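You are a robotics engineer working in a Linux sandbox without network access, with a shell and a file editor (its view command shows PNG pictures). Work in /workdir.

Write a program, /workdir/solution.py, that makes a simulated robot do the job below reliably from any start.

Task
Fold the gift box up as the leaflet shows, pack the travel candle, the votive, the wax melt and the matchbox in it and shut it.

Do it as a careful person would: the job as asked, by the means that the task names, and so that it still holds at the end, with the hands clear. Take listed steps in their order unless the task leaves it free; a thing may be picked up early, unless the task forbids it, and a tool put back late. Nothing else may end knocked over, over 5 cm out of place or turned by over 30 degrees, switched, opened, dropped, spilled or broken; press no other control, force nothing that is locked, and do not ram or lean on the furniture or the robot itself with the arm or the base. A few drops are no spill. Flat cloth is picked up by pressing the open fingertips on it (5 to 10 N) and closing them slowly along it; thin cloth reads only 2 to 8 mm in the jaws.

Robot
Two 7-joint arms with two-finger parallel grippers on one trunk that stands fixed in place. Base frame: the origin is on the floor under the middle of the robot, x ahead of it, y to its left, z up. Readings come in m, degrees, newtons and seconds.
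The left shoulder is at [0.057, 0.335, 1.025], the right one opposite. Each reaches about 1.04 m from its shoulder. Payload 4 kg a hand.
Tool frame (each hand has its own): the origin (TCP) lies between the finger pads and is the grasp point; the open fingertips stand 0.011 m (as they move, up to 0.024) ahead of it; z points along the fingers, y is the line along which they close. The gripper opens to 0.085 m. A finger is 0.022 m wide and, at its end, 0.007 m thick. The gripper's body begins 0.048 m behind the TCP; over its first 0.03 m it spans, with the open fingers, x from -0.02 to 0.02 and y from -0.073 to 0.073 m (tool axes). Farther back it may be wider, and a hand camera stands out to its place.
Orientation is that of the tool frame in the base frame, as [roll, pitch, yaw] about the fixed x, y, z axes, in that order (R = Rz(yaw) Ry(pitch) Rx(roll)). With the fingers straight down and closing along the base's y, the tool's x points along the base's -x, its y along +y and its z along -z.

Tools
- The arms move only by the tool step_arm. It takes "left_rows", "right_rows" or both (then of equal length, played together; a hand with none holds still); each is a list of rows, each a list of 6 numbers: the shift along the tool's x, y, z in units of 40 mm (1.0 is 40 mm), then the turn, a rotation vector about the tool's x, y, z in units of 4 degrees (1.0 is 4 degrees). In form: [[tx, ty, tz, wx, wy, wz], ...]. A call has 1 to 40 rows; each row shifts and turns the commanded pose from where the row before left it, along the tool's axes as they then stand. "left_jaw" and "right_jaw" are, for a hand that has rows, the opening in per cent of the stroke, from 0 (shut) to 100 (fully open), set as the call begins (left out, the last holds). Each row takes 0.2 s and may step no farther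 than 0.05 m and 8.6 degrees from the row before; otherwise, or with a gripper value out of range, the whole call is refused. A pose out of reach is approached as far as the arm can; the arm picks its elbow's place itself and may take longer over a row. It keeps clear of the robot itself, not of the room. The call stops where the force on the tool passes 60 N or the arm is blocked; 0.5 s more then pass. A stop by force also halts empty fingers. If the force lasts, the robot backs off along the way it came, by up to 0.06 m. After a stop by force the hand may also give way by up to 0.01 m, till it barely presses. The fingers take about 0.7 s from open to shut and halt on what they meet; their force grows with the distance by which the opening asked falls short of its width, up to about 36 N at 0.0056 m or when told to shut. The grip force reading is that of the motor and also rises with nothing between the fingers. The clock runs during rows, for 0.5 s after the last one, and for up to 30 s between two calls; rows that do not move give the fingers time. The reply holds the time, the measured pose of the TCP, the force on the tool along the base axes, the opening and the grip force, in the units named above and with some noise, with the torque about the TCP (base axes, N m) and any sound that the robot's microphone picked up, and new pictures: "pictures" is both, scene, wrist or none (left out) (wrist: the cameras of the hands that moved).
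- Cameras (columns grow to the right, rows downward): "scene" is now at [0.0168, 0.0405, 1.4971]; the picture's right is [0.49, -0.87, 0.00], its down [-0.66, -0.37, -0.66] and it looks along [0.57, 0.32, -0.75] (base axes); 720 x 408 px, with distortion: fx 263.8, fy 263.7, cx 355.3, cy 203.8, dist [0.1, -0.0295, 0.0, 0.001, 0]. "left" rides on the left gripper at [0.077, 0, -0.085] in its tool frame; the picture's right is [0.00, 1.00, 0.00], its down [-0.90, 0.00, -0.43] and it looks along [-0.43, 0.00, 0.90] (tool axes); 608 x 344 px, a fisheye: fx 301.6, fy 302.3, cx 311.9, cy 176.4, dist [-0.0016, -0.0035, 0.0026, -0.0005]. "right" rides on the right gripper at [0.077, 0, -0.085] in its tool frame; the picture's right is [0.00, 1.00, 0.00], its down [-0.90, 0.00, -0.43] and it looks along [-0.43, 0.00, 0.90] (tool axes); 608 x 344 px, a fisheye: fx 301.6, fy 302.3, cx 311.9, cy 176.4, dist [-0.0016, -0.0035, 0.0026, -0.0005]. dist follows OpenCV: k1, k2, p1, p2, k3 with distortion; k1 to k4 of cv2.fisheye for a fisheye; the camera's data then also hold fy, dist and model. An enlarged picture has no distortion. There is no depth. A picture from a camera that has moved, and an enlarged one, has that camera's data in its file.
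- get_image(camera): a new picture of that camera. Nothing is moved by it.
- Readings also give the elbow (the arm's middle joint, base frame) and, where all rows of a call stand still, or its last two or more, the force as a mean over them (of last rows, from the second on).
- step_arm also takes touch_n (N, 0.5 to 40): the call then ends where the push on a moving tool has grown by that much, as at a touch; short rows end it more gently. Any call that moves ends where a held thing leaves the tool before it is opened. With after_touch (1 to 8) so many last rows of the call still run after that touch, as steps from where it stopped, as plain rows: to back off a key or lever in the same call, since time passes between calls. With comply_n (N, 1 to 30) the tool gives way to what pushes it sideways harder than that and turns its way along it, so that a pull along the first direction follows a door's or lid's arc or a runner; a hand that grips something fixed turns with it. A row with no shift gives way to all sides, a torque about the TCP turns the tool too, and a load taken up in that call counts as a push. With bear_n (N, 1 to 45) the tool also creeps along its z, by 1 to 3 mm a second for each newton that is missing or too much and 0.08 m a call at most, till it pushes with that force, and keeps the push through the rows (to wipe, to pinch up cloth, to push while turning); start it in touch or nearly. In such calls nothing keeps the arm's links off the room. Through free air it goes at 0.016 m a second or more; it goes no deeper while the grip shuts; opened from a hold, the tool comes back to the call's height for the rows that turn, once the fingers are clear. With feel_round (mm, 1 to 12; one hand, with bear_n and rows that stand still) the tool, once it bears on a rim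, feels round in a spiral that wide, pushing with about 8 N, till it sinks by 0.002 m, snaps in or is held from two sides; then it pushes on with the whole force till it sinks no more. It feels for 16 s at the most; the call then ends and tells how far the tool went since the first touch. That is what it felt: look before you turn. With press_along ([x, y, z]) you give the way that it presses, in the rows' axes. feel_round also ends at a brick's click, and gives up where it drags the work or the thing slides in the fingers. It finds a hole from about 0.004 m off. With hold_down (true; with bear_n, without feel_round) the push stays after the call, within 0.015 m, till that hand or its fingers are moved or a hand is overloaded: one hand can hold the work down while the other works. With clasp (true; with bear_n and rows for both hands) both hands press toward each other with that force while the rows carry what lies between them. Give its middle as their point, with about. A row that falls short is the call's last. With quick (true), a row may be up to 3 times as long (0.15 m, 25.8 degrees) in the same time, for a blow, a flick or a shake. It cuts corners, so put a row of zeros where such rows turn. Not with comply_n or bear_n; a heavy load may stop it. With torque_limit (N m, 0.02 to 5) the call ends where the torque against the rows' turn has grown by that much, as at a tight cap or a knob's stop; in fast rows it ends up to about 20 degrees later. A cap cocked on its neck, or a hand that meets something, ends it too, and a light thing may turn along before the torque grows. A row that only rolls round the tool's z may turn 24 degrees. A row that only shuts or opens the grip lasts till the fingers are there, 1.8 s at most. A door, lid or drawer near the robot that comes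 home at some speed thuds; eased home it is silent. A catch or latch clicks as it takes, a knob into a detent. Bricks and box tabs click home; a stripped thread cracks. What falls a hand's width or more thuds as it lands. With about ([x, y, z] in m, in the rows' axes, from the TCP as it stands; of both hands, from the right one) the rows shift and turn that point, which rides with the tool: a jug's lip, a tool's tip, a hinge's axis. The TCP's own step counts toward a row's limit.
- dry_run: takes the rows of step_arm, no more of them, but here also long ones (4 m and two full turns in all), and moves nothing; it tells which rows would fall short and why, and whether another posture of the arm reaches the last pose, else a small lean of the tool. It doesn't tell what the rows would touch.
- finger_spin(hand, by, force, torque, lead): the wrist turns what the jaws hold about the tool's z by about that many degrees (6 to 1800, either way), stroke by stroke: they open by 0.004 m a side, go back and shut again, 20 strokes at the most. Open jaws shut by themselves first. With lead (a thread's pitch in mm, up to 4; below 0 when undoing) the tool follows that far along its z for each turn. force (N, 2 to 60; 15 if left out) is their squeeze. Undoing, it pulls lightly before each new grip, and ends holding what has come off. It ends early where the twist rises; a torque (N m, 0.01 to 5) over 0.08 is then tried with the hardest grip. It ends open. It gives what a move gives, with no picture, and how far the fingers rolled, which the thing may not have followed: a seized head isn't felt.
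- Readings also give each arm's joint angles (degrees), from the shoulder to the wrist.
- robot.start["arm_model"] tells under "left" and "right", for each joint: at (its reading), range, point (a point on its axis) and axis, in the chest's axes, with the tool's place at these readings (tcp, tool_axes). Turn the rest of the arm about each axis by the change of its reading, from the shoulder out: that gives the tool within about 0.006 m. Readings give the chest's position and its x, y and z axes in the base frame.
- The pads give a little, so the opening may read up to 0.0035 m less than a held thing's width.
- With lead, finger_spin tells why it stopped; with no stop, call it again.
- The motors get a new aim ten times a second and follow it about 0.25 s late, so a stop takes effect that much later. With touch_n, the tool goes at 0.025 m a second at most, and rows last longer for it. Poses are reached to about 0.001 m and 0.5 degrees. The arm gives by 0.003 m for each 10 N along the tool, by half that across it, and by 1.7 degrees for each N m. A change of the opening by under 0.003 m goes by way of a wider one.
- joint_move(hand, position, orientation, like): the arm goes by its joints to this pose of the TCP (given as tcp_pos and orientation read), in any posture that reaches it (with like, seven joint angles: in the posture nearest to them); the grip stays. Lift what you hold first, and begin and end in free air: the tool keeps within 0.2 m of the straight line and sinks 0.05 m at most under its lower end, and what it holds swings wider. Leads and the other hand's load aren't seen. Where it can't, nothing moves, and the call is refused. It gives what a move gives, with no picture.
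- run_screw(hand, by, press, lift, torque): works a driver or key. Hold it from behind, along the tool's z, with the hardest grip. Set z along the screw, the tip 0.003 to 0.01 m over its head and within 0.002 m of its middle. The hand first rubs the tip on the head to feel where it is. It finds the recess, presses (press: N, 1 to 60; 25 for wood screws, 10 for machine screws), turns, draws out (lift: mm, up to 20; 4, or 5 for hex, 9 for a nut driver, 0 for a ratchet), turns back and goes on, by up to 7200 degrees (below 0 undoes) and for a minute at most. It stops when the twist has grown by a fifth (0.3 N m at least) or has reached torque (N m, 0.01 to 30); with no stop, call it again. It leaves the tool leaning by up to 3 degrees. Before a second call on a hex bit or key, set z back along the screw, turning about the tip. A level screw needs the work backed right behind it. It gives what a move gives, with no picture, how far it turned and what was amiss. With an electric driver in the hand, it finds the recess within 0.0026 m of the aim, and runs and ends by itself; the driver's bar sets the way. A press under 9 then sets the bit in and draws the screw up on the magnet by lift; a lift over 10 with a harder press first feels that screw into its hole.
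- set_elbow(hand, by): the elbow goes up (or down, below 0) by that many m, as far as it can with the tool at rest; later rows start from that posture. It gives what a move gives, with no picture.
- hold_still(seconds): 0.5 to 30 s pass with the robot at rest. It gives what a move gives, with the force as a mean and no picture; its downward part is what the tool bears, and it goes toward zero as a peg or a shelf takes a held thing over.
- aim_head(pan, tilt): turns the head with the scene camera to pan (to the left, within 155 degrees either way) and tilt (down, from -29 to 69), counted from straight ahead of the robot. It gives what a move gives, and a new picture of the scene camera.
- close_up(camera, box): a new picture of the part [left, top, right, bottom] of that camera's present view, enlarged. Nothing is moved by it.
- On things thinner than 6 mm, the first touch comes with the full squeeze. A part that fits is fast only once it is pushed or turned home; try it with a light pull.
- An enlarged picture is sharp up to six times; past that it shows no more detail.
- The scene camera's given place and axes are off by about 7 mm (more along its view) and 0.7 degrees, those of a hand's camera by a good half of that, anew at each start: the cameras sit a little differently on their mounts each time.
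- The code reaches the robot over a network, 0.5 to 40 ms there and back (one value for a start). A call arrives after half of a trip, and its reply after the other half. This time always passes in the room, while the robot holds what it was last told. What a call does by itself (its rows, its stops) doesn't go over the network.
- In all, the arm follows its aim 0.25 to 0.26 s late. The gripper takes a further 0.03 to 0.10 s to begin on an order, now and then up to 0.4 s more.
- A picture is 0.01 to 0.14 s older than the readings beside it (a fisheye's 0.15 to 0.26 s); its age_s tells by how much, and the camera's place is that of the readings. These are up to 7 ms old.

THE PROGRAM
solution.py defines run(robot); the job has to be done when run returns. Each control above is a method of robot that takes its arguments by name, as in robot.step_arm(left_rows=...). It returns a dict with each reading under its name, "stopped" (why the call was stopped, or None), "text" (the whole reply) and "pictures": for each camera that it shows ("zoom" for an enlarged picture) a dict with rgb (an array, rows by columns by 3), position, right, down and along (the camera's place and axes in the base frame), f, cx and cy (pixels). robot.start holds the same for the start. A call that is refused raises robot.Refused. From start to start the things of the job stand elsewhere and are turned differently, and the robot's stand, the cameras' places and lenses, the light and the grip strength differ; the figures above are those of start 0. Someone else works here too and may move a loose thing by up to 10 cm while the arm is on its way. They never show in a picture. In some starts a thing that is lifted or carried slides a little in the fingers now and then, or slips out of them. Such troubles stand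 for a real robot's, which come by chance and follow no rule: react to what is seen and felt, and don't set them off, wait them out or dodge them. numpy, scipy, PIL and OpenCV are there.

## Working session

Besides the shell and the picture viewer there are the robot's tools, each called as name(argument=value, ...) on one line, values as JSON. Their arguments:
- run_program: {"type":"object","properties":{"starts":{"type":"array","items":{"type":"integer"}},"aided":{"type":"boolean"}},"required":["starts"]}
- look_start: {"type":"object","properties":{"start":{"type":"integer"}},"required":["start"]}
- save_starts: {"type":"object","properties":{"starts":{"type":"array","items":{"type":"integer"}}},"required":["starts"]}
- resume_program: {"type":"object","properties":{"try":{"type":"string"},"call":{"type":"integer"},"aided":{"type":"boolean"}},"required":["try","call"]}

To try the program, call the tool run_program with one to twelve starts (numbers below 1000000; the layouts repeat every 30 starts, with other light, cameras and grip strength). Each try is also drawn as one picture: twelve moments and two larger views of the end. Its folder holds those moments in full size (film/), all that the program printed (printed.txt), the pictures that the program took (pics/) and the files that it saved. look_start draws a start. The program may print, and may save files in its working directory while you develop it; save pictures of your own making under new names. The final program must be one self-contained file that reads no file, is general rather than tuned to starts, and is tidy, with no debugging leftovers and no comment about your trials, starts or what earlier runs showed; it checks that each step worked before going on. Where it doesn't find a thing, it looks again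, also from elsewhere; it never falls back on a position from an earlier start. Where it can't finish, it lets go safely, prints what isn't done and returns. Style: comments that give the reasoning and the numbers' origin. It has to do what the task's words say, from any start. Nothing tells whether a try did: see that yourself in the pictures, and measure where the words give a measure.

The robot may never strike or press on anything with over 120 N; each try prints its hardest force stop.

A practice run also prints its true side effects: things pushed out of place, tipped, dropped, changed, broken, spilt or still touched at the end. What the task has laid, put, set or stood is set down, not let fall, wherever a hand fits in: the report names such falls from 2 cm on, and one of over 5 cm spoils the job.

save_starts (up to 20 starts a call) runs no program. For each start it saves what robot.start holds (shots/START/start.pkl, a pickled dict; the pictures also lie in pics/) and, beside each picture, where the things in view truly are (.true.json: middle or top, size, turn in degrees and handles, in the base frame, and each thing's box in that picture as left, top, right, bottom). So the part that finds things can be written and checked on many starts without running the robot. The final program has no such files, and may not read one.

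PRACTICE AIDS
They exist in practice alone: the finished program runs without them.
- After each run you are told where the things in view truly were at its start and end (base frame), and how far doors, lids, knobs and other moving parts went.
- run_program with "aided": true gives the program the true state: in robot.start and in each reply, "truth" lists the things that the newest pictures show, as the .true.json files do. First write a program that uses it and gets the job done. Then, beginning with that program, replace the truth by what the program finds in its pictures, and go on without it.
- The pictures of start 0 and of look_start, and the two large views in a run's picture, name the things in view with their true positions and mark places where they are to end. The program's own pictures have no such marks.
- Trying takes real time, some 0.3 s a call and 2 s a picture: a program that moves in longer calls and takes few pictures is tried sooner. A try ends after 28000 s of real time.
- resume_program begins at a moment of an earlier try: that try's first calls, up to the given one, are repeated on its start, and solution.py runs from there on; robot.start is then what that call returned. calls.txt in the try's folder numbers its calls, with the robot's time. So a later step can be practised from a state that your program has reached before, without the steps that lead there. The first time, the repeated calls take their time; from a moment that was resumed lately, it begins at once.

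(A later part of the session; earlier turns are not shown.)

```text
truly, at the start (base frame, m): gift box middle [0.428, -0.037, 0.741], turned -131.0 degrees; travel candle middle [0.375, 0.298, 0.753], turned 21.0 degrees; gift box inside top [0.429, -0.039, 0.743], turned -131.0 degrees; votive middle [0.46, -0.267, 0.754], turned -161.0 degrees; wax melt middle [0.649, 0.072, 0.749], turned 4.0 degrees; matchbox middle [0.614, -0.291, 0.748], turned -97.0 degrees; heart note shelf middle [0.528, -0.393, 0.748], turned 0.0 degrees; gift box right lid wing middle [0.497, -0.203, 0.741], turned to 0.0 degrees (shut 90.0, open 0.0); gift box lid flap middle [0.602, -0.188, 0.741], turned to 0.0 degrees (shut 90.0, open 0.0); gift box right back ear middle [0.431, -0.157, 0.741], turned to 0.0 degrees (shut 90.0, open 0.0); gift box lid middle [0.548, -0.141, 0.741], turned to -0.0 degrees (shut 90.0, open 0.0); base note shelf middle [0.528, -0.469, 0.748], turned 0.0 degrees; gift box left front ear middle [0.423, 0.083, 0.741], turned to 0.0 degrees (shut 90.0, open 0.0); gift box back wall middle [0.49, -0.091, 0.741], turned to -0.0 degrees (shut 90.0, open 0.0); gift box left side middle [0.486, 0.03, 0.741], turned to 0.0 degrees (shut 90.0, open 0.0); gift box left lid wing middle [0.601, -0.082, 0.741], turned to 0.0 degrees (shut 90.0, open 0.0)
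truly, at the end (base frame, m): gift box middle [0.454, 0.067, 0.741], turned -167.0 degrees; gift box inside top [0.454, 0.065, 0.743], turned -167.0 degrees; gift box wall top middle [0.44, 0.127, 0.777], turned to 90.0 degrees (shut 90.0, open 0.0); gift box lid middle [0.455, 0.06, 0.776], turned to 93.4 degrees (shut 90.0, open 0.0); gift box lid flap middle [0.442, 0.119, 0.762], turned to 85.8 degrees (shut 90.0, open 0.0); gift box left front ear middle [0.49, 0.137, 0.759], turned to 89.4 degrees (shut 90.0, open 0.0); gift box front wall middle [0.44, 0.13, 0.759], turned to 89.1 degrees (shut 90.0, open 0.0); gift box inner wall middle [0.441, 0.123, 0.759], turned to 88.8 degrees (shut 90.0, open 0.0); gift box left lid wing middle [0.52, 0.077, 0.763], turned to 91.9 degrees (shut 90.0, open 0.0); gift box right lid wing middle [0.389, 0.048, 0.763], turned to 91.3 degrees (shut 90.0, open 0.0); gift box left side middle [0.524, 0.083, 0.759], turned to 88.8 degrees (shut 90.0, open 0.0); gift box right side middle [0.383, 0.051, 0.759], turned to 88.8 degrees (shut 90.0, open 0.0); gift box back wall middle [0.468, 0.004, 0.759], turned to 87.1 degrees (shut 90.0, open 0.0); gift box left back ear middle [0.517, 0.019, 0.759], turned to 89.6 degrees (shut 90.0, open 0.0)
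truly, parts that move: gift box right lid wing turns from 90 (shut) to 0 (open) degrees: 0 at the start, 0 to 172 on the way, 91.3 at the end; gift box lid flap turns from 90 (shut) to 0 (open) degrees: 0 at the start, 0 to 118.7 on the way, 85.8 at the end; gift box right back ear turns from 90 (shut) to 0 (open) degrees: 0 at the start, -78.8 to 172 on the way, 90.3 at the end; gift box lid turns from 90 (shut) to 0 (open) degrees: -0 at the start, -0 to 93.4 on the way, 93.4 at the end; gift box left front ear turns from 90 (shut) to 0 (open) degrees: 0 at the start, -78.9 to 172 on the way, 89.4 at the end; gift box back wall turns from 90 (shut) to 0 (open) degrees: -0 at the start, -0 to 90.8 on the way, 87.1 at the end; gift box left side turns from 90 (shut) to 0 (open) degrees: 0 at the start, 0 to 161.5 on the way, 88.8 at the end; gift box left lid wing turns from 90 (shut) to 0 (open) degrees: 0 at the start, 0 to 172 on the way, 91.9 at the end

start 184: the program ran to its end; ended at 855 s after 523 calls; force stops 0; side effects: none; picture: runs/086_start184/film.png
truly, at the start (base frame, m): gift box middle [0.598, -0.028, 0.741], turned -53.0 degrees; travel candle middle [0.436, 0.022, 0.753], turned 23.0 degrees; gift box inside top [0.599, -0.027, 0.743], turned -53.0 degrees; votive middle [0.841, -0.044, 0.754], turned -85.0 degrees; wax melt middle [0.545, 0.292, 0.749], turned 164.0 degrees; matchbox middle [0.799, -0.257, 0.748], turned -19.0 degrees; gift box right front ear middle [0.586, -0.148, 0.741], turned to 0.0 degrees (shut 90.0, open 0.0); gift box inner wall middle [0.499, -0.102, 0.741], turned to 0.0 degrees (shut 90.0, open 0.0); gift box wall top middle [0.516, -0.089, 0.741], turned to 0.0 degrees (shut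 90.0, open 0.0); gift box front wall middle [0.533, -0.077, 0.741], turned to -0.0 degrees (shut 90.0, open 0.0); gift box left back ear middle [0.61, 0.092, 0.741], turned to 0.0 degrees (shut 90.0, open 0.0); gift box left side middle [0.545, 0.044, 0.741], turned to 0.0 degrees (shut 90.0, open 0.0); gift box right side middle [0.652, -0.099, 0.741], turned to 0.0 degrees (shut 90.0, open 0.0); gift box left lid wing middle [0.679, 0.132, 0.741], turned to 0.0 degrees (shut 90.0, open 0.0); gift box left front ear middle [0.479, -0.006, 0.741], turned to 0.0 degrees (shut 90.0, open 0.0); gift box back wall middle [0.664, 0.021, 0.741], turned to -0.0 degrees (shut 90.0, open 0.0)
truly, at the end (base frame, m): gift box middle [0.481, 0.154, 0.741], turned -164.0 degrees; gift box inside top [0.482, 0.152, 0.743], turned -164.0 degrees; gift box wall top middle [0.464, 0.212, 0.776], turned to 91.2 degrees (shut 90.0, open 0.0); gift box lid middle [0.483, 0.148, 0.775], turned to 93.5 degrees (shut 90.0, open 0.0); gift box left front ear middle [0.513, 0.226, 0.759], turned to 89.4 degrees (shut 90.0, open 0.0); gift box front wall middle [0.463, 0.216, 0.759], turned to 89.1 degrees (shut 90.0, open 0.0); gift box inner wall middle [0.465, 0.209, 0.759], turned to 87.7 degrees (shut 90.0, open 0.0); gift box lid flap middle [0.467, 0.205, 0.759], turned to 86.2 degrees (shut 90.0, open 0.0); gift box left lid wing middle [0.546, 0.168, 0.762], turned to 91.9 degrees (shut 90.0, open 0.0); gift box right lid wing middle [0.418, 0.131, 0.762], turned to 91.6 degrees (shut 90.0, open 0.0); gift box left side middle [0.55, 0.174, 0.759], turned to 89.1 degrees (shut 90.0, open 0.0); gift box right side middle [0.412, 0.134, 0.759], turned to 89.1 degrees (shut 90.0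, open 0.0); gift box back wall middle [0.499, 0.092, 0.759], turned to 88.4 degrees (shut 90.0, open 0.0); gift box left back ear middle [0.548, 0.109, 0.759], turned to 89.5 degrees (shut 90.0, open 0.0); leaflet middle [0.909, 0.17, 0.873], turned -48.0 degrees
truly, parts that move: gift box right front ear turns from 90 (shut) to 0 (open) degrees: 0 at the start, -78.9 to 172 on the way, 89.4 at the end; gift box inner wall turns from 90 (shut) to 0 (open) degrees: 0 at the start, 0 to 108.9 on the way, 87.7 at the end; gift box wall top turns from 90 (shut) to 0 (open) degrees: 0 at the start, 0 to 97.5 on the way, 91.2 at the end; gift box front wall turns from 90 (shut) to 0 (open) degrees: -0 at the start, -0.2 to 90.1 on the way, 89.1 at the end; gift box left back ear turns from 90 (shut) to 0 (open) degrees: 0 at the start, -78.9 to 172.1 on the way, 89.5 at the end; gift box left side turns from 90 (shut) to 0 (open) degrees: 0 at the start, 0 to 161.7 on the way, 89.1 at the end; gift box right side turns from 90 (shut) to 0 (open) degrees: 0 at the start, 0 to 161.2 on the way, 89.1 at the end; gift box left lid wing turns from 90 (shut) to 0 (open) degrees: 0 at the start, 0 to 172 on the way, 91.9 at the end

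start 189: the program ran to its end; ended at 838 s after 535 calls; force stops 0; side effects: none; picture: runs/086_start189/film.png
truly, at the start (base frame, m): gift box middle [0.622, 0.015, 0.741], turned 149.0 degrees; travel candle middle [0.474, 0.094, 0.753], turned -172.0 degrees; gift box inside top [0.621, 0.014, 0.743], turned 149.0 degrees; votive middle [0.736, -0.267, 0.754], turned -124.0 degrees; wax melt middle [0.378, 0.075, 0.749], turned 11.0 degrees; matchbox middle [0.844, 0.014, 0.748], turned -133.0 degrees; gift box lid flap middle [0.503, -0.182, 0.741], turned to -0.0 degrees (shut 90.0, open 0.0); gift box lid middle [0.54, -0.12, 0.741], turned to -0.0 degrees (shut 90.0, open 0.0); gift box left lid wing middle [0.607, -0.163, 0.741], turned to 0.0 degrees (shut 90.0, open 0.0); gift box right lid wing middle [0.471, -0.081, 0.741], turned to 0.0 degrees (shut 90.0, open 0.0); gift box back wall middle [0.58, -0.055, 0.741], turned to -0.0 degrees (shut 90.0, open 0.0); gift box left back ear middle [0.656, -0.1, 0.741], turned to 0.0 degrees (shut 90.0, open 0.0); gift box right back ear middle [0.504, -0.008, 0.741], turned to 0.0 degrees (shut 90.0, open 0.0); gift box left side middle [0.698, -0.031, 0.741], turned to 0.0 degrees (shut 90.0, open 0.0); gift box right side middle [0.546, 0.061, 0.741], turned to 0.0 degrees (shut 90.0, open 0.0); gift box right front ear middle [0.588, 0.131, 0.741], turned to 0.0 degrees (shut 90.0, open 0.0)
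truly, at the end (base frame, m): gift box middle [0.495, 0.151, 0.741], turned -166.0 degrees; gift box inside top [0.496, 0.15, 0.743], turned -166.0 degrees; gift box wall top middle [0.481, 0.211, 0.777], turned to 88.2 degrees (shut 90.0, open 0.0); gift box lid middle [0.497, 0.144, 0.776], turned to 94.6 degrees (shut 90.0, open 0.0); gift box lid flap middle [0.483, 0.203, 0.763], turned to 84.2 degrees (shut 90.0, open 0.0); gift box front wall middle [0.48, 0.214, 0.759], turned to 89.1 degrees (shut 90.0, open 0.0); gift box left front ear middle [0.53, 0.223, 0.759], turned to 89.4 degrees (shut 90.0, open 0.0); gift box inner wall middle [0.482, 0.207, 0.759], turned to 90.6 degrees (shut 90.0, open 0.0); gift box left lid wing middle [0.561, 0.162, 0.763], turned to 92.3 degrees (shut 90.0, open 0.0); gift box right lid wing middle [0.432, 0.131, 0.763], turned to 91.4 degrees (shut 90.0, open 0.0); gift box left side middle [0.565, 0.169, 0.759], turned to 88.9 degrees (shut 90.0, open 0.0); gift box right side middle [0.426, 0.134, 0.759], turned to 89.0 degrees (shut 90.0, open 0.0); gift box back wall middle [0.511, 0.088, 0.759], turned to 85.7 degrees (shut 90.0, open 0.0); gift box left back ear middle [0.56, 0.105, 0.759], turned to 89.2 degrees (shut 90.0, open 0.0); leaflet middle [0.848, 0.31, 0.873], turned -45.0 degrees
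truly, parts that move: gift box lid flap turns from 90 (shut) to 0 (open) degrees: -0 at the start, -0 to 124.4 on the way, 84.2 at the end; gift box lid turns from 90 (shut) to 0 (open) degrees: -0 at the start, -0.4 to 94.6 on the way, 94.6 at the end; gift box left lid wing turns from 90 (shut) to 0 (open) degrees: 0 at the start, 0 to 172 on the way, 92.3 at the end; gift box right lid wing turns from 90 (shut) to 0 (open) degrees: 0 at the start, 0 to 172 on the way, 91.4 at the end; gift box back wall turns from 90 (shut) to 0 (open) degrees: -0 at the start, -0.2 to 91 on the way, 85.7 at the end; gift box left back ear turns from 90 (shut) to 0 (open) degrees: 0 at the start, -78.9 to 172 on the way, 89.2 at the end; gift box right back ear turns from 90 (shut) to 0 (open) degrees: 0 at the start, -78.9 to 172 on the way, 92.6 at the end; gift box left side turns from 90 (shut) to 0 (open) degrees: 0 at the start, 0 to 161.4 on the way, 88.9 at the end

start 192: the program ran to its end; ended at 638 s after 377 calls; force stops 0; side effects: none; picture: runs/086_start192/film.png
truly, at the start (base frame, m): gift box middle [0.518, -0.535, 0.741], turned 82.0 degrees; travel candle middle [0.515, -0.25, 0.753], turned 88.0 degrees; gift box inside top [0.516, -0.534, 0.743], turned 82.0 degrees; votive middle [0.682, -0.762, 0.754], turned 87.0 degrees; wax melt middle [0.473, -0.338, 0.749], turned 124.0 degrees; matchbox middle [0.461, -0.757, 0.748], turned -167.0 degrees; gift box back wall middle [0.437, -0.523, 0.741], turned to -0.0 degrees (shut 90.0, open 0.0); gift box right back ear middle [0.45, -0.435, 0.741], turned to 0.0 degrees (shut 90.0, open 0.0); gift box lid middle [0.361, -0.512, 0.741], turned to -0.0 degrees (shut 90.0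, open 0.0); gift box left back ear middle [0.425, -0.611, 0.741], turned to 0.0 degrees (shut 90.0, open 0.0); gift box right side middle [0.53, -0.446, 0.741], turned to 0.0 degrees (shut 90.0, open 0.0); gift box left side middle [0.505, -0.623, 0.741], turned to 0.0 degrees (shut 90.0, open 0.0); gift box right lid wing middle [0.37, -0.433, 0.741], turned to 0.0 degrees (shut 90.0, open 0.0); gift box left lid wing middle [0.347, -0.591, 0.741], turned to 0.0 degrees (shut 90.0, open 0.0); gift box front wall middle [0.599, -0.546, 0.741], turned to -0.0 degrees (shut 90.0, open 0.0); gift box wall top middle [0.619, -0.549, 0.741], turned to -0.0 degrees (shut 90.0, open 0.0)
truly, at the end (base frame, m): gift box middle [0.45, -0.413, 0.742], turned -15.0 degrees; travel candle middle [0.679, -0.176, 0.753], turned 87.0 degrees; gift box inside top [0.45, -0.411, 0.743], turned -15.0 degrees; votive middle [0.682, -0.762, 0.754], turned 87.0 degrees; wax melt middle [0.412, -0.625, 0.749], turned 124.0 degrees; matchbox middle [0.461, -0.757, 0.748], turned -167.0 degrees; gift box wall top middle [0.434, -0.472, 0.777], turned to 74.6 degrees (shut 90.0, open 0.0); gift box left front ear middle [0.385, -0.458, 0.759], turned to 89.4 degrees (shut 90.0, open 0.0); gift box inner wall middle [0.435, -0.468, 0.761], turned to 103.8 degrees (shut 90.0, open 0.0); gift box left side middle [0.38, -0.394, 0.759], turned to 88.1 degrees (shut 90.0, open 0.0); gift box front wall middle [0.433, -0.475, 0.759], turned to 89.4 degrees (shut 90.0, open 0.0); gift box right side middle [0.52, -0.431, 0.759], turned to 88.1 degrees (shut 90.0, open 0.0); gift box left back ear middle [0.416, -0.34, 0.759], turned to 88.8 degrees (shut 90.0, open 0.0); gift box right back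 ear middle [0.516, -0.368, 0.759], turned to 90.9 degrees (shut 90.0, open 0.0); gift box back wall middle [0.471, -0.334, 0.741], turned to -0.0 degrees (shut 90.0, open 0.0); gift box left lid wing middle [0.414, -0.237, 0.742], turned to 0.0 degrees (shut 90.0, open 0.0)
truly, parts that move: gift box back wall turns from 90 (shut) to 0 (open) degrees: -0 at the start, -0.1 to 0.4 on the way, -0 at the end; gift box right back ear turns from 90 (shut) to 0 (open) degrees: 0 at the start, -78.9 to 172.1 on the way, 90.9 at the end; gift box lid turns from 90 (shut) to 0 (open) degrees: -0 at the start, -0.1 to -0 on the way, -0 at the end; gift box left back ear turns from 90 (shut) to 0 (open) degrees: 0 at the start, -78.9 to 172 on the way, 88.8 at the end; gift box right side turns from 90 (shut) to 0 (open) degrees: 0 at the start, 0 to 161.5 on the way, 88.1 at the end; gift box left side turns from 90 (shut) to 0 (open) degrees: 0 at the start, 0 to 161.6 on the way, 88.1 at the end; gift box right lid wing turns from 90 (shut) to 0 (open) degrees: 0 at the start, 0 to 0 on the way, 0 at the end; gift box left lid wing turns from 90 (shut) to 0 (open) degrees: 0 at the start, 0 to 0 on the way, 0 at the end
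Stopped: stopped in row 7 (left hand): the arm was blocked; the commanded pose is now the measured one. Not done: fold the front wall over and lock it; raise the back wall; lay the lid back; fold up the flap; fold up the right wing; fold up the left wing; stand the lid up again; pack the travel candle; pack the votive; pack the wax melt; pack the matchbox; shut the lid.

start 193: the program ran to its end; ended at 901 s after 535 calls; force stops 0; side effects: none; picture: runs/086_start193/film.png
truly, at the start (base frame, m): gift box middle [0.61, 0.173, 0.741], turned -41.0 degrees; travel candle middle [0.38, 0.292, 0.753], turned 160.0 degrees; gift box inside top [0.611, 0.174, 0.743], turned -41.0 degrees; votive middle [0.796, 0.004, 0.754], turned -162.0 degrees; wax melt middle [0.442, 0.231, 0.749], turned -64.0 degrees; matchbox middle [0.839, 0.127, 0.748], turned 110.0 degrees; gift box left back ear middle [0.597, 0.292, 0.741], turned to 0.0 degrees (shut 90.0, open 0.0); gift box left lid wing middle [0.656, 0.346, 0.741], turned to 0.0 degrees (shut 90.0, open 0.0); gift box left side middle [0.543, 0.232, 0.741], turned to 0.0 degrees (shut 90.0, open 0.0); gift box inner wall middle [0.529, 0.08, 0.741], turned to 0.0 degrees (shut 90.0, open 0.0); gift box wall top middle [0.542, 0.096, 0.741], turned to 0.0 degrees (shut 90.0, open 0.0); leaflet middle [0.779, 0.472, 0.873], turned -36.0 degrees; gift box left front ear middle [0.489, 0.17, 0.741], turned to 0.0 degrees (shut 90.0, open 0.0); gift box back wall middle [0.664, 0.234, 0.741], turned to -0.0 degrees (shut 90.0, open 0.0); gift box front wall middle [0.556, 0.111, 0.741], turned to -0.0 degrees (shut 90.0, open 0.0); gift box right front ear middle [0.623, 0.053, 0.741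], turned to 0.0 degrees (shut 90.0, open 0.0)
truly, at the end (base frame, m): gift box middle [0.548, 0.089, 0.741], turned 12.0 degrees; gift box inside top [0.548, 0.091, 0.743], turned 12.0 degrees; gift box lid middle [0.547, 0.094, 0.776], turned to 90.2 degrees (shut 90.0, open 0.0); gift box wall top middle [0.561, 0.029, 0.777], turned to 81.7 degrees (shut 90.0, open 0.0); gift box lid flap middle [0.559, 0.036, 0.763], turned to 89.8 degrees (shut 90.0, open 0.0); gift box inner wall middle [0.56, 0.033, 0.76], turned to 97.0 degrees (shut 90.0, open 0.0); gift box right front ear middle [0.61, 0.04, 0.759], turned to 89.4 degrees (shut 90.0, open 0.0); gift box front wall middle [0.562, 0.026, 0.759], turned to 89.1 degrees (shut 90.0, open 0.0); gift box right lid wing middle [0.613, 0.105, 0.764], turned to 92.2 degrees (shut 90.0, open 0.0); gift box left lid wing middle [0.483, 0.078, 0.764], turned to 92.2 degrees (shut 90.0, open 0.0); gift box right side middle [0.619, 0.104, 0.759], turned to 88.6 degrees (shut 90.0, open 0.0); gift box left side middle [0.478, 0.074, 0.759], turned to 88.6 degrees (shut 90.0, open 0.0); gift box back wall middle [0.535, 0.152, 0.759], turned to 89.9 degrees (shut 90.0, open 0.0); gift box right back ear middle [0.586, 0.159, 0.759], turned to 89.4 degrees (shut 90.0, open 0.0); heart note shelf middle [0.934, -0.117, 0.748], turned 45.0 degrees
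truly, parts that move: gift box left back ear turns from 90 (shut) to 0 (open) degrees: 0 at the start, -78.9 to 172.1 on the way, 89.4 at the end; gift box left lid wing turns from 90 (shut) to 0 (open) degrees: 0 at the start, 0 to 172 on the way, 92.2 at the end; gift box left side turns from 90 (shut) to 0 (open) degrees: 0 at the start, 0 to 161.7 on the way, 88.6 at the end; gift box inner wall turns from 90 (shut) to 0 (open) degrees: 0 at the start, 0 to 118.8 on the way, 97 at the end; gift box wall top turns from 90 (shut) to 0 (open) degrees: 0 at the start, 0 to 82.8 on the way, 81.7 at the end; gift box left front ear turns from 90 (shut) to 0 (open) degrees: 0 at the start, -78.9 to 172 on the way, 89.4 at the end; gift box back wall turns from 90 (shut) to 0 (open) degrees: -0 at the start, -0.3 to 91 on the way, 89.9 at the end; gift box front wall turns from 90 (shut) to 0 (open) degrees: -0 at the start, -0 to 90.8 on the way, 89.1 at the end

start 196: the program ran to its end; ended at 878 s after 552 calls; force stops 0; side effects: none; picture: runs/086_start196/film.png
truly, at the start (base frame, m): gift box middle [0.456, -0.418, 0.741], turned 96.0 degrees; travel candle middle [0.476, -0.083, 0.753], turned -140.0 degrees; gift box inside top [0.454, -0.418, 0.743], turned 96.0 degrees; votive middle [0.431, -0.674, 0.754], turned -178.0 degrees; wax melt middle [0.511, -0.243, 0.749], turned 7.0 degrees; matchbox middle [0.509, -0.615, 0.748], turned 134.0 degrees; gift box left side middle [0.465, -0.506, 0.741], turned to 0.0 degrees (shut 90.0, open 0.0); gift box left front ear middle [0.547, -0.497, 0.741], turned to 0.0 degrees (shut 90.0, open 0.0); gift box left back ear middle [0.385, -0.515, 0.741], turned to 0.0 degrees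 (shut 90.0, open 0.0); gift box front wall middle [0.537, -0.409, 0.741], turned to -0.0 degrees (shut 90.0, open 0.0); gift box back wall middle [0.374, -0.427, 0.741], turned to -0.0 degrees (shut 90.0, open 0.0); gift box left lid wing middle [0.305, -0.514, 0.741], turned to 0.0 degrees (shut 90.0, open 0.0); gift box wall top middle [0.558, -0.407, 0.741], turned to -0.0 degrees (shut 90.0, open 0.0); gift box inner wall middle [0.578, -0.404, 0.741], turned to -0.0 degrees (shut 90.0, open 0.0); heart note shelf middle [0.478, -0.793, 0.748], turned 0.0 degrees; leaflet middle [0.767, -0.453, 0.873], turned -91.0 degrees
truly, at the end (base frame, m): gift box middle [0.45, -0.07, 0.741], turned -165.0 degrees; gift box inside top [0.451, -0.071, 0.743], turned -165.0 degrees; gift box wall top middle [0.434, -0.011, 0.777], turned to 88.7 degrees (shut 90.0, open 0.0); gift box lid middle [0.452, -0.075, 0.775], turned to 93.2 degrees (shut 90.0, open 0.0); gift box left front ear middle [0.483, 0.002, 0.759], turned to 89.4 degrees (shut 90.0, open 0.0); gift box front wall middle [0.433, -0.008, 0.759], turned to 89.1 degrees (shut 90.0, open 0.0); gift box inner wall middle [0.435, -0.015, 0.759], turned to 90.2 degrees (shut 90.0, open 0.0); gift box lid flap middle [0.436, -0.018, 0.76], turned to 86.5 degrees (shut 90.0, open 0.0); gift box right lid wing middle [0.387, -0.091, 0.762], turned to 91.6 degrees (shut 90.0, open 0.0); gift box left lid wing middle [0.516, -0.056, 0.762], turned to 91.6 degrees (shut 90.0, open 0.0); gift box right front ear middle [0.386, -0.024, 0.759], turned to 89.4 degrees (shut 90.0, open 0.0); gift box right side middle [0.381, -0.089, 0.759], turned to 89.0 degrees (shut 90.0, open 0.0); gift box left side middle [0.52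, -0.051, 0.759], turned to 89.1 degrees (shut 90.0, open 0.0); gift box back wall middle [0.468, -0.132, 0.759], turned to 88.4 degrees (shut 90.0, open 0.0); gift box left back ear middle [0.516, -0.114, 0.759], turned to 91.1 degrees (shut 90.0, open 0.0)
truly, parts that move: gift box left side turns from 90 (shut) to 0 (open) degrees: 0 at the start, 0 to 161.5 on the way, 89.1 at the end; gift box left front ear turns from 90 (shut) to 0 (open) degrees: 0 at the start, -78.9 to 172 on the way, 89.4 at the end; gift box left back ear turns from 90 (shut) to 0 (open) degrees: 0 at the start, -78.9 to 172 on the way, 91.1 at the end; gift box front wall turns from 90 (shut) to 0 (open) degrees: -0 at the start, -0 to 90.7 on the way, 89.1 at the end; gift box back wall turns from 90 (shut) to 0 (open) degrees: -0 at the start, -0 to 91.2 on the way, 88.4 at the end; gift box left lid wing turns from 90 (shut) to 0 (open) degrees: 0 at the start, 0 to 172 on the way, 91.6 at the end; gift box wall top turns from 90 (shut) to 0 (open) degrees: -0 at the start, -0 to 91.5 on the way, 88.7 at the end; gift box inner wall turns from 90 (shut) to 0 (open) degrees: -0 at the start, -0 to 120.8 on the way, 90.2 at the end

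start 197: the program ran to its end; ended at 784 s after 489 calls; force stops 0; side effects: none; picture: runs/086_start197/film.png
truly, at the start (base frame, m): gift box middle [0.409, 0.017, 0.741], turned -69.0 degrees; travel candle middle [0.409, 0.199, 0.753], turned -79.0 degrees; gift box inside top [0.411, 0.018, 0.743], turned -69.0 degrees; votive middle [0.297, -0.184, 0.754], turned 134.0 degrees; wax melt middle [0.322, 0.184, 0.749], turned 105.0 degrees; matchbox middle [0.447, -0.235, 0.748], turned -9.0 degrees; gift box left lid wing middle [0.53, 0.15, 0.741], turned to 0.0 degrees (shut 90.0, open 0.0); gift box left back ear middle [0.453, 0.129, 0.741], turned to 0.0 degrees (shut 90.0, open 0.0); heart note shelf middle [0.428, -0.393, 0.748], turned 0.0 degrees; gift box lid middle [0.557, 0.074, 0.741], turned to -0.0 degrees (shut 90.0, open 0.0); gift box left side middle [0.377, 0.1, 0.741], turned to 0.0 degrees (shut 90.0, open 0.0); gift box back wall middle [0.485, 0.047, 0.741], turned to -0.0 degrees (shut 90.0, open 0.0); gift box lid flap middle [0.624, 0.1, 0.741], turned to 0.0 degrees (shut 90.0, open 0.0); gift box right side middle [0.441, -0.066, 0.741], turned to 0.0 degrees (shut 90.0, open 0.0); gift box right front ear middle [0.365, -0.095, 0.741], turned to 0.0 degrees (shut 90.0, open 0.0); base note shelf middle [0.428, -0.469, 0.748], turned 0.0 degrees
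truly, at the end (base frame, m): gift box middle [0.447, -0.036, 0.741], turned -18.0 degrees; gift box inside top [0.448, -0.035, 0.743], turned -18.0 degrees; gift box wall top middle [0.428, -0.095, 0.777], turned to 87.1 degrees (shut 90.0, open 0.0); gift box lid middle [0.449, -0.031, 0.775], turned to 92.5 degrees (shut 90.0, open 0.0); gift box right front ear middle [0.476, -0.11, 0.759], turned to 89.4 degrees (shut 90.0, open 0.0); gift box front wall middle [0.427, -0.098, 0.759], turned to 89.1 degrees (shut 90.0, open 0.0); gift box lid flap middle [0.431, -0.087, 0.76], turned to 87.3 degrees (shut 90.0, open 0.0); gift box inner wall middle [0.429, -0.091, 0.76], turned to 91.7 degrees (shut 90.0, open 0.0); gift box right lid wing middle [0.511, -0.053, 0.762], turned to 91.9 degrees (shut 90.0, open 0.0); gift box left lid wing middle [0.385, -0.013, 0.762], turned to 91.7 degrees (shut 90.0, open 0.0); gift box right side middle [0.515, -0.058, 0.759], turned to 88.9 degrees (shut 90.0, open 0.0); gift box left side middle [0.379, -0.014, 0.759], turned to 88.9 degrees (shut 90.0, open 0.0); gift box back wall middle [0.467, 0.025, 0.759], turned to 88.9 degrees (shut 90.0, open 0.0); gift box right back ear middle [0.515, 0.006, 0.759], turned to 89.3 degrees (shut 90.0, open 0.0); heart note shelf middle [0.428, -0.393, 0.748], turned 0.0 degrees; leaflet middle [0.779, 0.082, 0.873], turned -89.0 degrees
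truly, parts that move: gift box left lid wing turns from 90 (shut) to 0 (open) degrees: 0 at the start, 0 to 172 on the way, 91.7 at the end; gift box left back ear turns from 90 (shut) to 0 (open) degrees: 0 at the start, -78.9 to 172.1 on the way, 92.6 at the end; gift box lid turns from 90 (shut) to 0 (open) degrees: -0 at the start, -0.1 to 92.5 on the way, 92.5 at the end; gift box left side turns from 90 (shut) to 0 (open) degrees: 0 at the start, 0 to 161.8 on the way, 88.9 at the end; gift box back wall turns from 90 (shut) to 0 (open) degrees: -0 at the start, -0.1 to 91 on the way, 88.9 at the end; gift box lid flap turns from 90 (shut) to 0 (open) degrees: 0 at the start, 0 to 120.9 on the way, 87.3 at the end; gift box right side turns from 90 (shut) to 0 (open) degrees: 0 at the start, 0 to 161.3 on the way, 88.9 at the end; gift box right front ear turns from 90 (shut) to 0 (open) degrees: 0 at the start, -78.9 to 172 on the way, 89.4 at the end

start 199: the program ran to its end; ended at 810 s after 511 calls; force stops 0; side effects: none; picture: runs/086_start199/film.png
truly, at the start (base frame, m): gift box middle [0.644, 0.057, 0.741], turned 103.0 degrees; travel candle middle [0.395, 0.19, 0.753], turned 98.0 degrees; gift box inside top [0.642, 0.057, 0.743], turned 103.0 degrees; votive middle [0.765, -0.173, 0.754], turned -68.0 degrees; wax melt middle [0.499, 0.295, 0.749], turned -175.0 degrees; matchbox middle [0.935, 0.068, 0.748], turned 96.0 degrees; gift box left lid wing middle [0.505, -0.057, 0.741], turned to 0.0 degrees (shut 90.0, open 0.0); gift box left back ear middle [0.585, -0.048, 0.741], turned to 0.0 degrees (shut 90.0, open 0.0); gift box lid middle [0.49, 0.022, 0.741], turned to -0.0 degrees (shut 90.0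, open 0.0); gift box lid flap middle [0.42, 0.005, 0.741], turned to 0.0 degrees (shut 90.0, open 0.0); gift box left side middle [0.664, -0.03, 0.741], turned to 0.0 degrees (shut 90.0, open 0.0); gift box back wall middle [0.564, 0.039, 0.741], turned to -0.0 degrees (shut 90.0, open 0.0); gift box right back ear middle [0.545, 0.125, 0.741], turned to 0.0 degrees (shut 90.0, open 0.0); gift box right lid wing middle [0.47, 0.099, 0.741], turned to 0.0 degrees (shut 90.0, open 0.0); gift box left front ear middle [0.744, -0.011, 0.741], turned to 0.0 degrees (shut 90.0, open 0.0); gift box right side middle [0.624, 0.144, 0.741], turned to 0.0 degrees (shut 90.0, open 0.0)
truly, at the end (base frame, m): gift box middle [0.52, 0.2, 0.741], turned -164.0 degrees; gift box inside top [0.52, 0.198, 0.743], turned -164.0 degrees; gift box wall top middle [0.502, 0.258, 0.777], turned to 89.1 degrees (shut 90.0, open 0.0); gift box lid middle [0.521, 0.193, 0.776], turned to 93.6 degrees (shut 90.0, open 0.0); gift box lid flap middle [0.504, 0.25, 0.763], turned to 85.4 degrees (shut 90.0, open 0.0); gift box left front ear middle [0.551, 0.273, 0.759], turned to 89.4 degrees (shut 90.0, open 0.0); gift box front wall middle [0.501, 0.262, 0.759], turned to 89.1 degrees (shut 90.0, open 0.0); gift box inner wall middle [0.503, 0.255, 0.759], turned to 89.7 degrees (shut 90.0, open 0.0); gift box left lid wing middle [0.585, 0.214, 0.763], turned to 91.7 degrees (shut 90.0, open 0.0); gift box right lid wing middle [0.457, 0.176, 0.763], turned to 92.7 degrees (shut 90.0, open 0.0); gift box left side middle [0.588, 0.22, 0.759], turned to 88.9 degrees (shut 90.0, open 0.0); gift box right side middle [0.451, 0.179, 0.759], turned to 88.8 degrees (shut 90.0, open 0.0);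 gift box back wall middle [0.538, 0.137, 0.759], turned to 86.7 degrees (shut 90.0, open 0.0); gift box left back ear middle [0.586, 0.156, 0.759], turned to 90.6 degrees (shut 90.0, open 0.0); leaflet middle [0.864, 0.367, 0.873], turned -47.0 degrees
truly, parts that move: gift box left lid wing turns from 90 (shut) to 0 (open) degrees: 0 at the start, 0 to 172 on the way, 91.7 at the end; gift box left back ear turns from 90 (shut) to 0 (open) degrees: 0 at the start, -78.9 to 172 on the way, 90.6 at the end; gift box lid turns from 90 (shut) to 0 (open) degrees: -0 at the start, -0.1 to 93.6 on the way, 93.6 at the end; gift box lid flap turns from 90 (shut) to 0 (open) degrees: 0 at the start, 0 to 114.9 on the way, 85.4 at the end; gift box left side turns from 90 (shut) to 0 (open) degrees: 0 at the start, 0 to 161.2 on the way, 88.9 at the end; gift box back wall turns from 90 (shut) to 0 (open) degrees: -0 at the start, -0.3 to 90.9 on the way, 86.7 at the end; gift box right back ear turns from 90 (shut) to 0 (open) degrees: 0 at the start, -78.9 to 172.1 on the way, 90.6 at the end; gift box right lid wing turns from 90 (shut) to 0 (open) degrees: 0 at the start, 0 to 172 on the way, 92.7 at the end

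start 200: the program ran to its end; ended at 788 s after 496 calls; force stops 0; side effects: none; picture: runs/086_start200/film.png
truly, at the start (base frame, m): gift box middle [0.454, -0.021, 0.741], turned -104.0 degrees; travel candle middle [0.554, 0.129, 0.753], turned 101.0 degrees; gift box inside top [0.456, -0.022, 0.743], turned -104.0 degrees; votive middle [0.426, -0.219, 0.754], turned -17.0 degrees; wax melt middle [0.379, 0.236, 0.749], turned -16.0 degrees; matchbox middle [0.606, -0.232, 0.748], turned -59.0 degrees; gift box right back ear middle [0.512, -0.126, 0.741], turned to 0.0 degrees (shut 90.0, open 0.0); heart note shelf middle [0.478, -0.443, 0.748], turned 0.0 degrees; gift box right side middle [0.433, -0.108, 0.741], turned to 0.0 degrees (shut 90.0, open 0.0); gift box right lid wing middle [0.592, -0.136, 0.741], turned to 0.0 degrees (shut 90.0, open 0.0); gift box left front ear middle [0.395, 0.084, 0.741], turned to 0.0 degrees (shut 90.0, open 0.0); gift box left side middle [0.475, 0.066, 0.741], turned to 0.0 degrees (shut 90.0, open 0.0); gift box right front ear middle [0.354, -0.088, 0.741], turned to 0.0 degrees (shut 90.0, open 0.0); gift box back wall middle [0.534, -0.04, 0.741], turned to -0.0 degrees (shut 90.0, open 0.0); base note shelf middle [0.478, -0.519, 0.748], turned 0.0 degrees; gift box lid middle [0.608, -0.058, 0.741], turned to -0.0 degrees (shut 90.0, open 0.0)
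truly, at the end (base frame, m): gift box middle [0.473, 0.055, 0.741], turned -164.0 degrees; gift box inside top [0.473, 0.054, 0.743], turned -164.0 degrees; gift box wall top middle [0.456, 0.114, 0.777], turned to 89.7 degrees (shut 90.0, open 0.0); gift box lid middle [0.474, 0.05, 0.775], turned to 92.9 degrees (shut 90.0, open 0.0); gift box front wall middle [0.455, 0.117, 0.759], turned to 89.1 degrees (shut 90.0, open 0.0); gift box lid flap middle [0.458, 0.107, 0.76], turned to 86.8 degrees (shut 90.0, open 0.0); gift box left front ear middle [0.504, 0.128, 0.759], turned to 89.4 degrees (shut 90.0, open 0.0); gift box inner wall middle [0.457, 0.11, 0.759], turned to 89.1 degrees (shut 90.0, open 0.0); gift box right lid wing middle [0.41, 0.033, 0.762], turned to 91.4 degrees (shut 90.0, open 0.0); gift box left lid wing middle [0.538, 0.07, 0.762], turned to 91.9 degrees (shut 90.0, open 0.0); gift box right side middle [0.404, 0.035, 0.759], turned to 89.0 degrees (shut 90.0, open 0.0); gift box left side middle [0.542, 0.075, 0.759], turned to 89.0 degrees (shut 90.0, open 0.0); gift box back wall middle [0.491, -0.007, 0.759], turned to 88.5 degrees (shut 90.0, open 0.0); gift box left back ear middle [0.539, 0.012, 0.759], turned to 91.8 degrees (shut 90.0, open 0.0); leaflet middle [0.801, -0.093, 0.873], turned -92.0 degrees
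truly, parts that move: gift box right back ear turns from 90 (shut) to 0 (open) degrees: 0 at the start, -78.9 to 172 on the way, 90.9 at the end; gift box right side turns from 90 (shut) to 0 (open) degrees: 0 at the start, 0 to 161.9 on the way, 89 at the end; gift box right lid wing turns from 90 (shut) to 0 (open) degrees: 0 at the start, 0 to 172 on the way, 91.4 at the end; gift box left front ear turns from 90 (shut) to 0 (open) degrees: 0 at the start, -78.9 to 172 on the way, 89.4 at the end; gift box left side turns from 90 (shut) to 0 (open) degrees: 0 at the start, 0 to 161.8 on the way, 89 at the end; gift box right front ear turns from 90 (shut) to 0 (open) degrees: 0 at the start, -78.8 to 172 on the way, 89.4 at the end; gift box back wall turns from 90 (shut) to 0 (open) degrees: -0 at the start, -0.2 to 91.1 on the way, 88.5 at the end; gift box lid turns from 90 (shut) to 0 (open) degrees: -0 at the start, -0.1 to 92.9 on the way, 92.9 at the end
```

```bash
cd /workdir; awk 'NR>=215{printf "%s:%s:%s  ",$1,$2,substr($4,1,5)}' runs/086_start192/calls.txt; echo; ls runs/086_start192/film; ls -d runs/*_start{12,42,72,102,132} 2>/dev/null; ./L 72 6 | head -12 | cut -c1-200; sed -n '/def press_home/,/^$/p' solution.py;  sed -n '/def best_stance/,/^# ----/p' src/50_motion.py
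```

```text
215:384.1:close  216:385.4:step_  217:386.3:step_  218:388.3:step_  219:390.2:step_  220:390.2:get_i  221:391.9:step_  222:393.6:step_  223:395.2:step_  224:397.9:step_  225:399.4:step_  226:400.6:step_  227:402.5:step_  228:404.6:step_  229:406.4:step_  230:407.9:step_  231:409.8:step_  232:411.4:step_  233:412.5:step_  234:414.4:step_  235:415.9:step_  236:417.2:step_  237:418.2:step_  238:418.2:get_i  239:418.3:get_i  240:418.4:close  241:427.7:step_  242:429.2:step_  243:431.1:step_  244:432.0:set_e  245:432.0:get_i  246:432.1:get_i  247:432.2:close  248:433.1:step_  249:434.1:step_  250:436.0:step_  251:438.0:step_  252:438.0:get_i  253:439.4:step_  254:440.9:step_  255:442.7:step_  256:444.6:step_  257:447.9:step_  258:448.9:step_  259:450.2:step_  260:456.7:step_  261:459.7:step_  262:463.0:step_  263:468.1:step_  264:469.6:step_  265:472.0:step_  266:473.4:step_  267:475.8:step_  268:477.5:step_  269:479.5:step_  270:481.0:step_  271:482.4:step_  272:483.3:step_  273:483.3:get_i  274:483.4:get_i  275:483.5:close  276:488.3:step_  277:489.6:set_e  278:489.6:get_i  279:489.6:get_i  280:489.7:close  281:490.8:step_  282:491.9:step_  283:493.8:step_  284:495.7:step_  285:495.8:get_i  286:495.9:close  287:497.2:step_  288:500.6:step_  289:505.8:step_  290:506.7:step_  291:508.1:step_  292:509.7:step_  293:511.0:step_  294:511.9:step_  295:513.5:step_  296:515.4:step_  297:517.0:step_  298:518.3:step_  299:519.2:step_  300:522.0:step_  301:525.1:step_  302:527.1:step_  303:529.5:step_  304:531.0:step_  305:532.6:step_  306:534.5:step_  307:534.5:get_i  308:534.6:get_i  309:534.7:close  310:538.8:step_  311:540.1:set_e  312:540.9:set_e  313:540.9:get_i  314:541.0:get_i  315:541.1:close  316:542.2:step_  317:543.2:step_  318:545.4:step_  319:547.3:step_  320:547.3:get_i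  321:547.5:close  322:548.8:step_  323:552.1:step_  324:557.2:step_  325:558.2:step_  326:560.5:step_  327:561.9:step_  328:563.0:step_  329:564.9:step_  330:566.9:step_  331:568.4:step_  332:569.7:step_  333:570.7:step_  334:572.6:step_  335:576.1:step_  336:578.0:step_  337:580.4:step_  338:582.0:step_  339:583.5:step_  340:585.6:step_  341:585.6:get_i  342:585.7:get_i  343:585.8:close  344:589.8:step_  345:590.6:set_e  346:591.7:set_e  347:591.8:get_i  348:591.8:get_i  349:591.9:close  350:592.9:step_  351:593.9:step_  352:596.0:step_  353:597.9:step_  354:597.9:get_i  355:598.1:close  356:599.5:step_  357:603.7:step_  358:608.9:step_  359:609.8:step_  360:612.1:step_  361:613.5:step_  362:614.4:step_  363:616.2:step_  364:618.1:step_  365:619.8:step_  366:621.2:step_  367:622.1:step_  368:624.0:step_  369:627.4:step_  370:629.4:step_  371:631.8:step_  372:633.5:step_  373:635.8:step_  374:637.7:step_  375:637.7:get_i  376:637.8:get_i  377:637.9:close  
00_0s.png
01_25s.png
02_46s.png
03_82s.png
04_109s.png
05_142s.png
06_181s.png
07_235s.png
08_294s.png
09_428s.png
10_533s.png
11_638s.png
runs/039_start12
runs/043_start72
runs/044_start72
runs/045_start72
runs/070_start72
/workdir/runs/070_start72
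[222 388s] STEP 6 fold_next fold the front wall over and lock it
[234 409s] hold 0.8s worker right cam (-90, 0 margin 16 holder [-0.5 27.1 6.8] [12.2 25.3 104.5] [0.5 -0.3 18]
[253 455s] heard: click, click
[255 459s] STOP stopped in row 7 (left hand: the arm was blocked; the commanded pose is now the measured one
[261 464s] look3 0.90 at [478 -296 345] err [1.4 -0.7] 0.4 front=86/89 top=87/90 inner=92/88 LS=90 LFE=89 LBE=92 RS=84/89 RFE=89 RBE=89
[261 464s] STEP 7 fold_next raise the back wall
[261 464s] stageplan 0.9s goal [475 -250 739.7 195] [16, 16, 16, 6, 16, 16, 16]
[268 477s] pick wax melt right ([451.1, -514.9, 739.7], [3.9, -0.1], [14.5, -3.9, -15] 45.6
[273 484s] set_down wax melt [455 -550 739.7] high 0.0
[276 491s] look2 0.91 at [478 -295 344] err [1.2 -1.3] 0.7 front=88 top=87/90 inner=92/88 LS=89 LFE=89 LBE=92 RS=89 RFE=89 RBE=89
[285 507s] look2 0.89 at [478 -251 196] err [-0.6 0.2] -0.8 front=88 top=87/90 inner=92/88 LS=88 LFE=89 LBE=92 RS=90 RFE=89 RBE=89
    def press_home(self, worker):
        """The other hand presses on the wall's top until both tabs have clicked home. Nothing else in this job clicks."""
        arms, presser = worker.arms, worker.holder
        worker.release()
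        planner = worker.scene.planner(worker.scene.card.changed(self.result))
        pose = worker.scene.planner().best_stance(presser, stances_placed(worker.frame(), self.presses), arms.spheres(worker.hand))[1]
        planner.travel({presser: moved(pose, UP * 22)}, stay=[worker.hand])
        arms.touch(presser, -UP * 26)
        for force in (18, 32, 44):
            arms.press(presser, force, wait=6, hold_down=True)
        # Tabs that stand beside their slots, or are held up by the pinch, drop in as it is eased and renewed.
        for opening in (12, 3, 14, 3, 17, 3):
            if arms.clicks < 2:
                arms.grip(worker.hand, opening, wait=5)
        self.clicked, self.times_pressed = arms.clicks > 0, self.times_pressed + 1
        arms.lift(presser, 40)
        if not self.clicked:  # the walls will spring apart, and the box would hang in fingers that are only half open
            arms.grip(worker.hand, 70)

    def best_stance(self, hand, poses, busy, opening=0.0):
        """The margin and the best of some stances beside the spheres of the other arm."""
        spare, spheres, joints = postures(hand, poses, opening)
        # Of equally free stances: the most upright, which slips least, the nearest, and one with a well bent wrist.
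        change = wrap(poses[:, 3:] - self.arms.stance(hand)[3:])
        effort = 0.08 * np.linalg.norm(poses[:, 3:5], axis=1) + 0.01 * np.linalg.norm(change, axis=1)
        effort += 0.3 * np.maximum(36 - joints[:, 5], 0)
        margins = np.minimum(2 * spare, AMPLE)
        order = np.argsort(effort - margins)
        best, best_score = order[0], -np.inf
        for part in np.array_split(order, len(order) // 40 + 1):
            if margins[part[0]] - effort[part[0]] <= best_score:
                break
            gaps = np.minimum(self.room_gap(spheres[part]), sphere_gap(spheres[part], busy) - 5)
            margins[part] = np.minimum(margins[part], gaps)
            pick = part[np.argmax(margins[part] - effort[part])]
            if margins[pick] - effort[pick] > best_score:
                best, best_score = pick, margins[pick] - effort[pick]
        return margins[best], poses[best]
```

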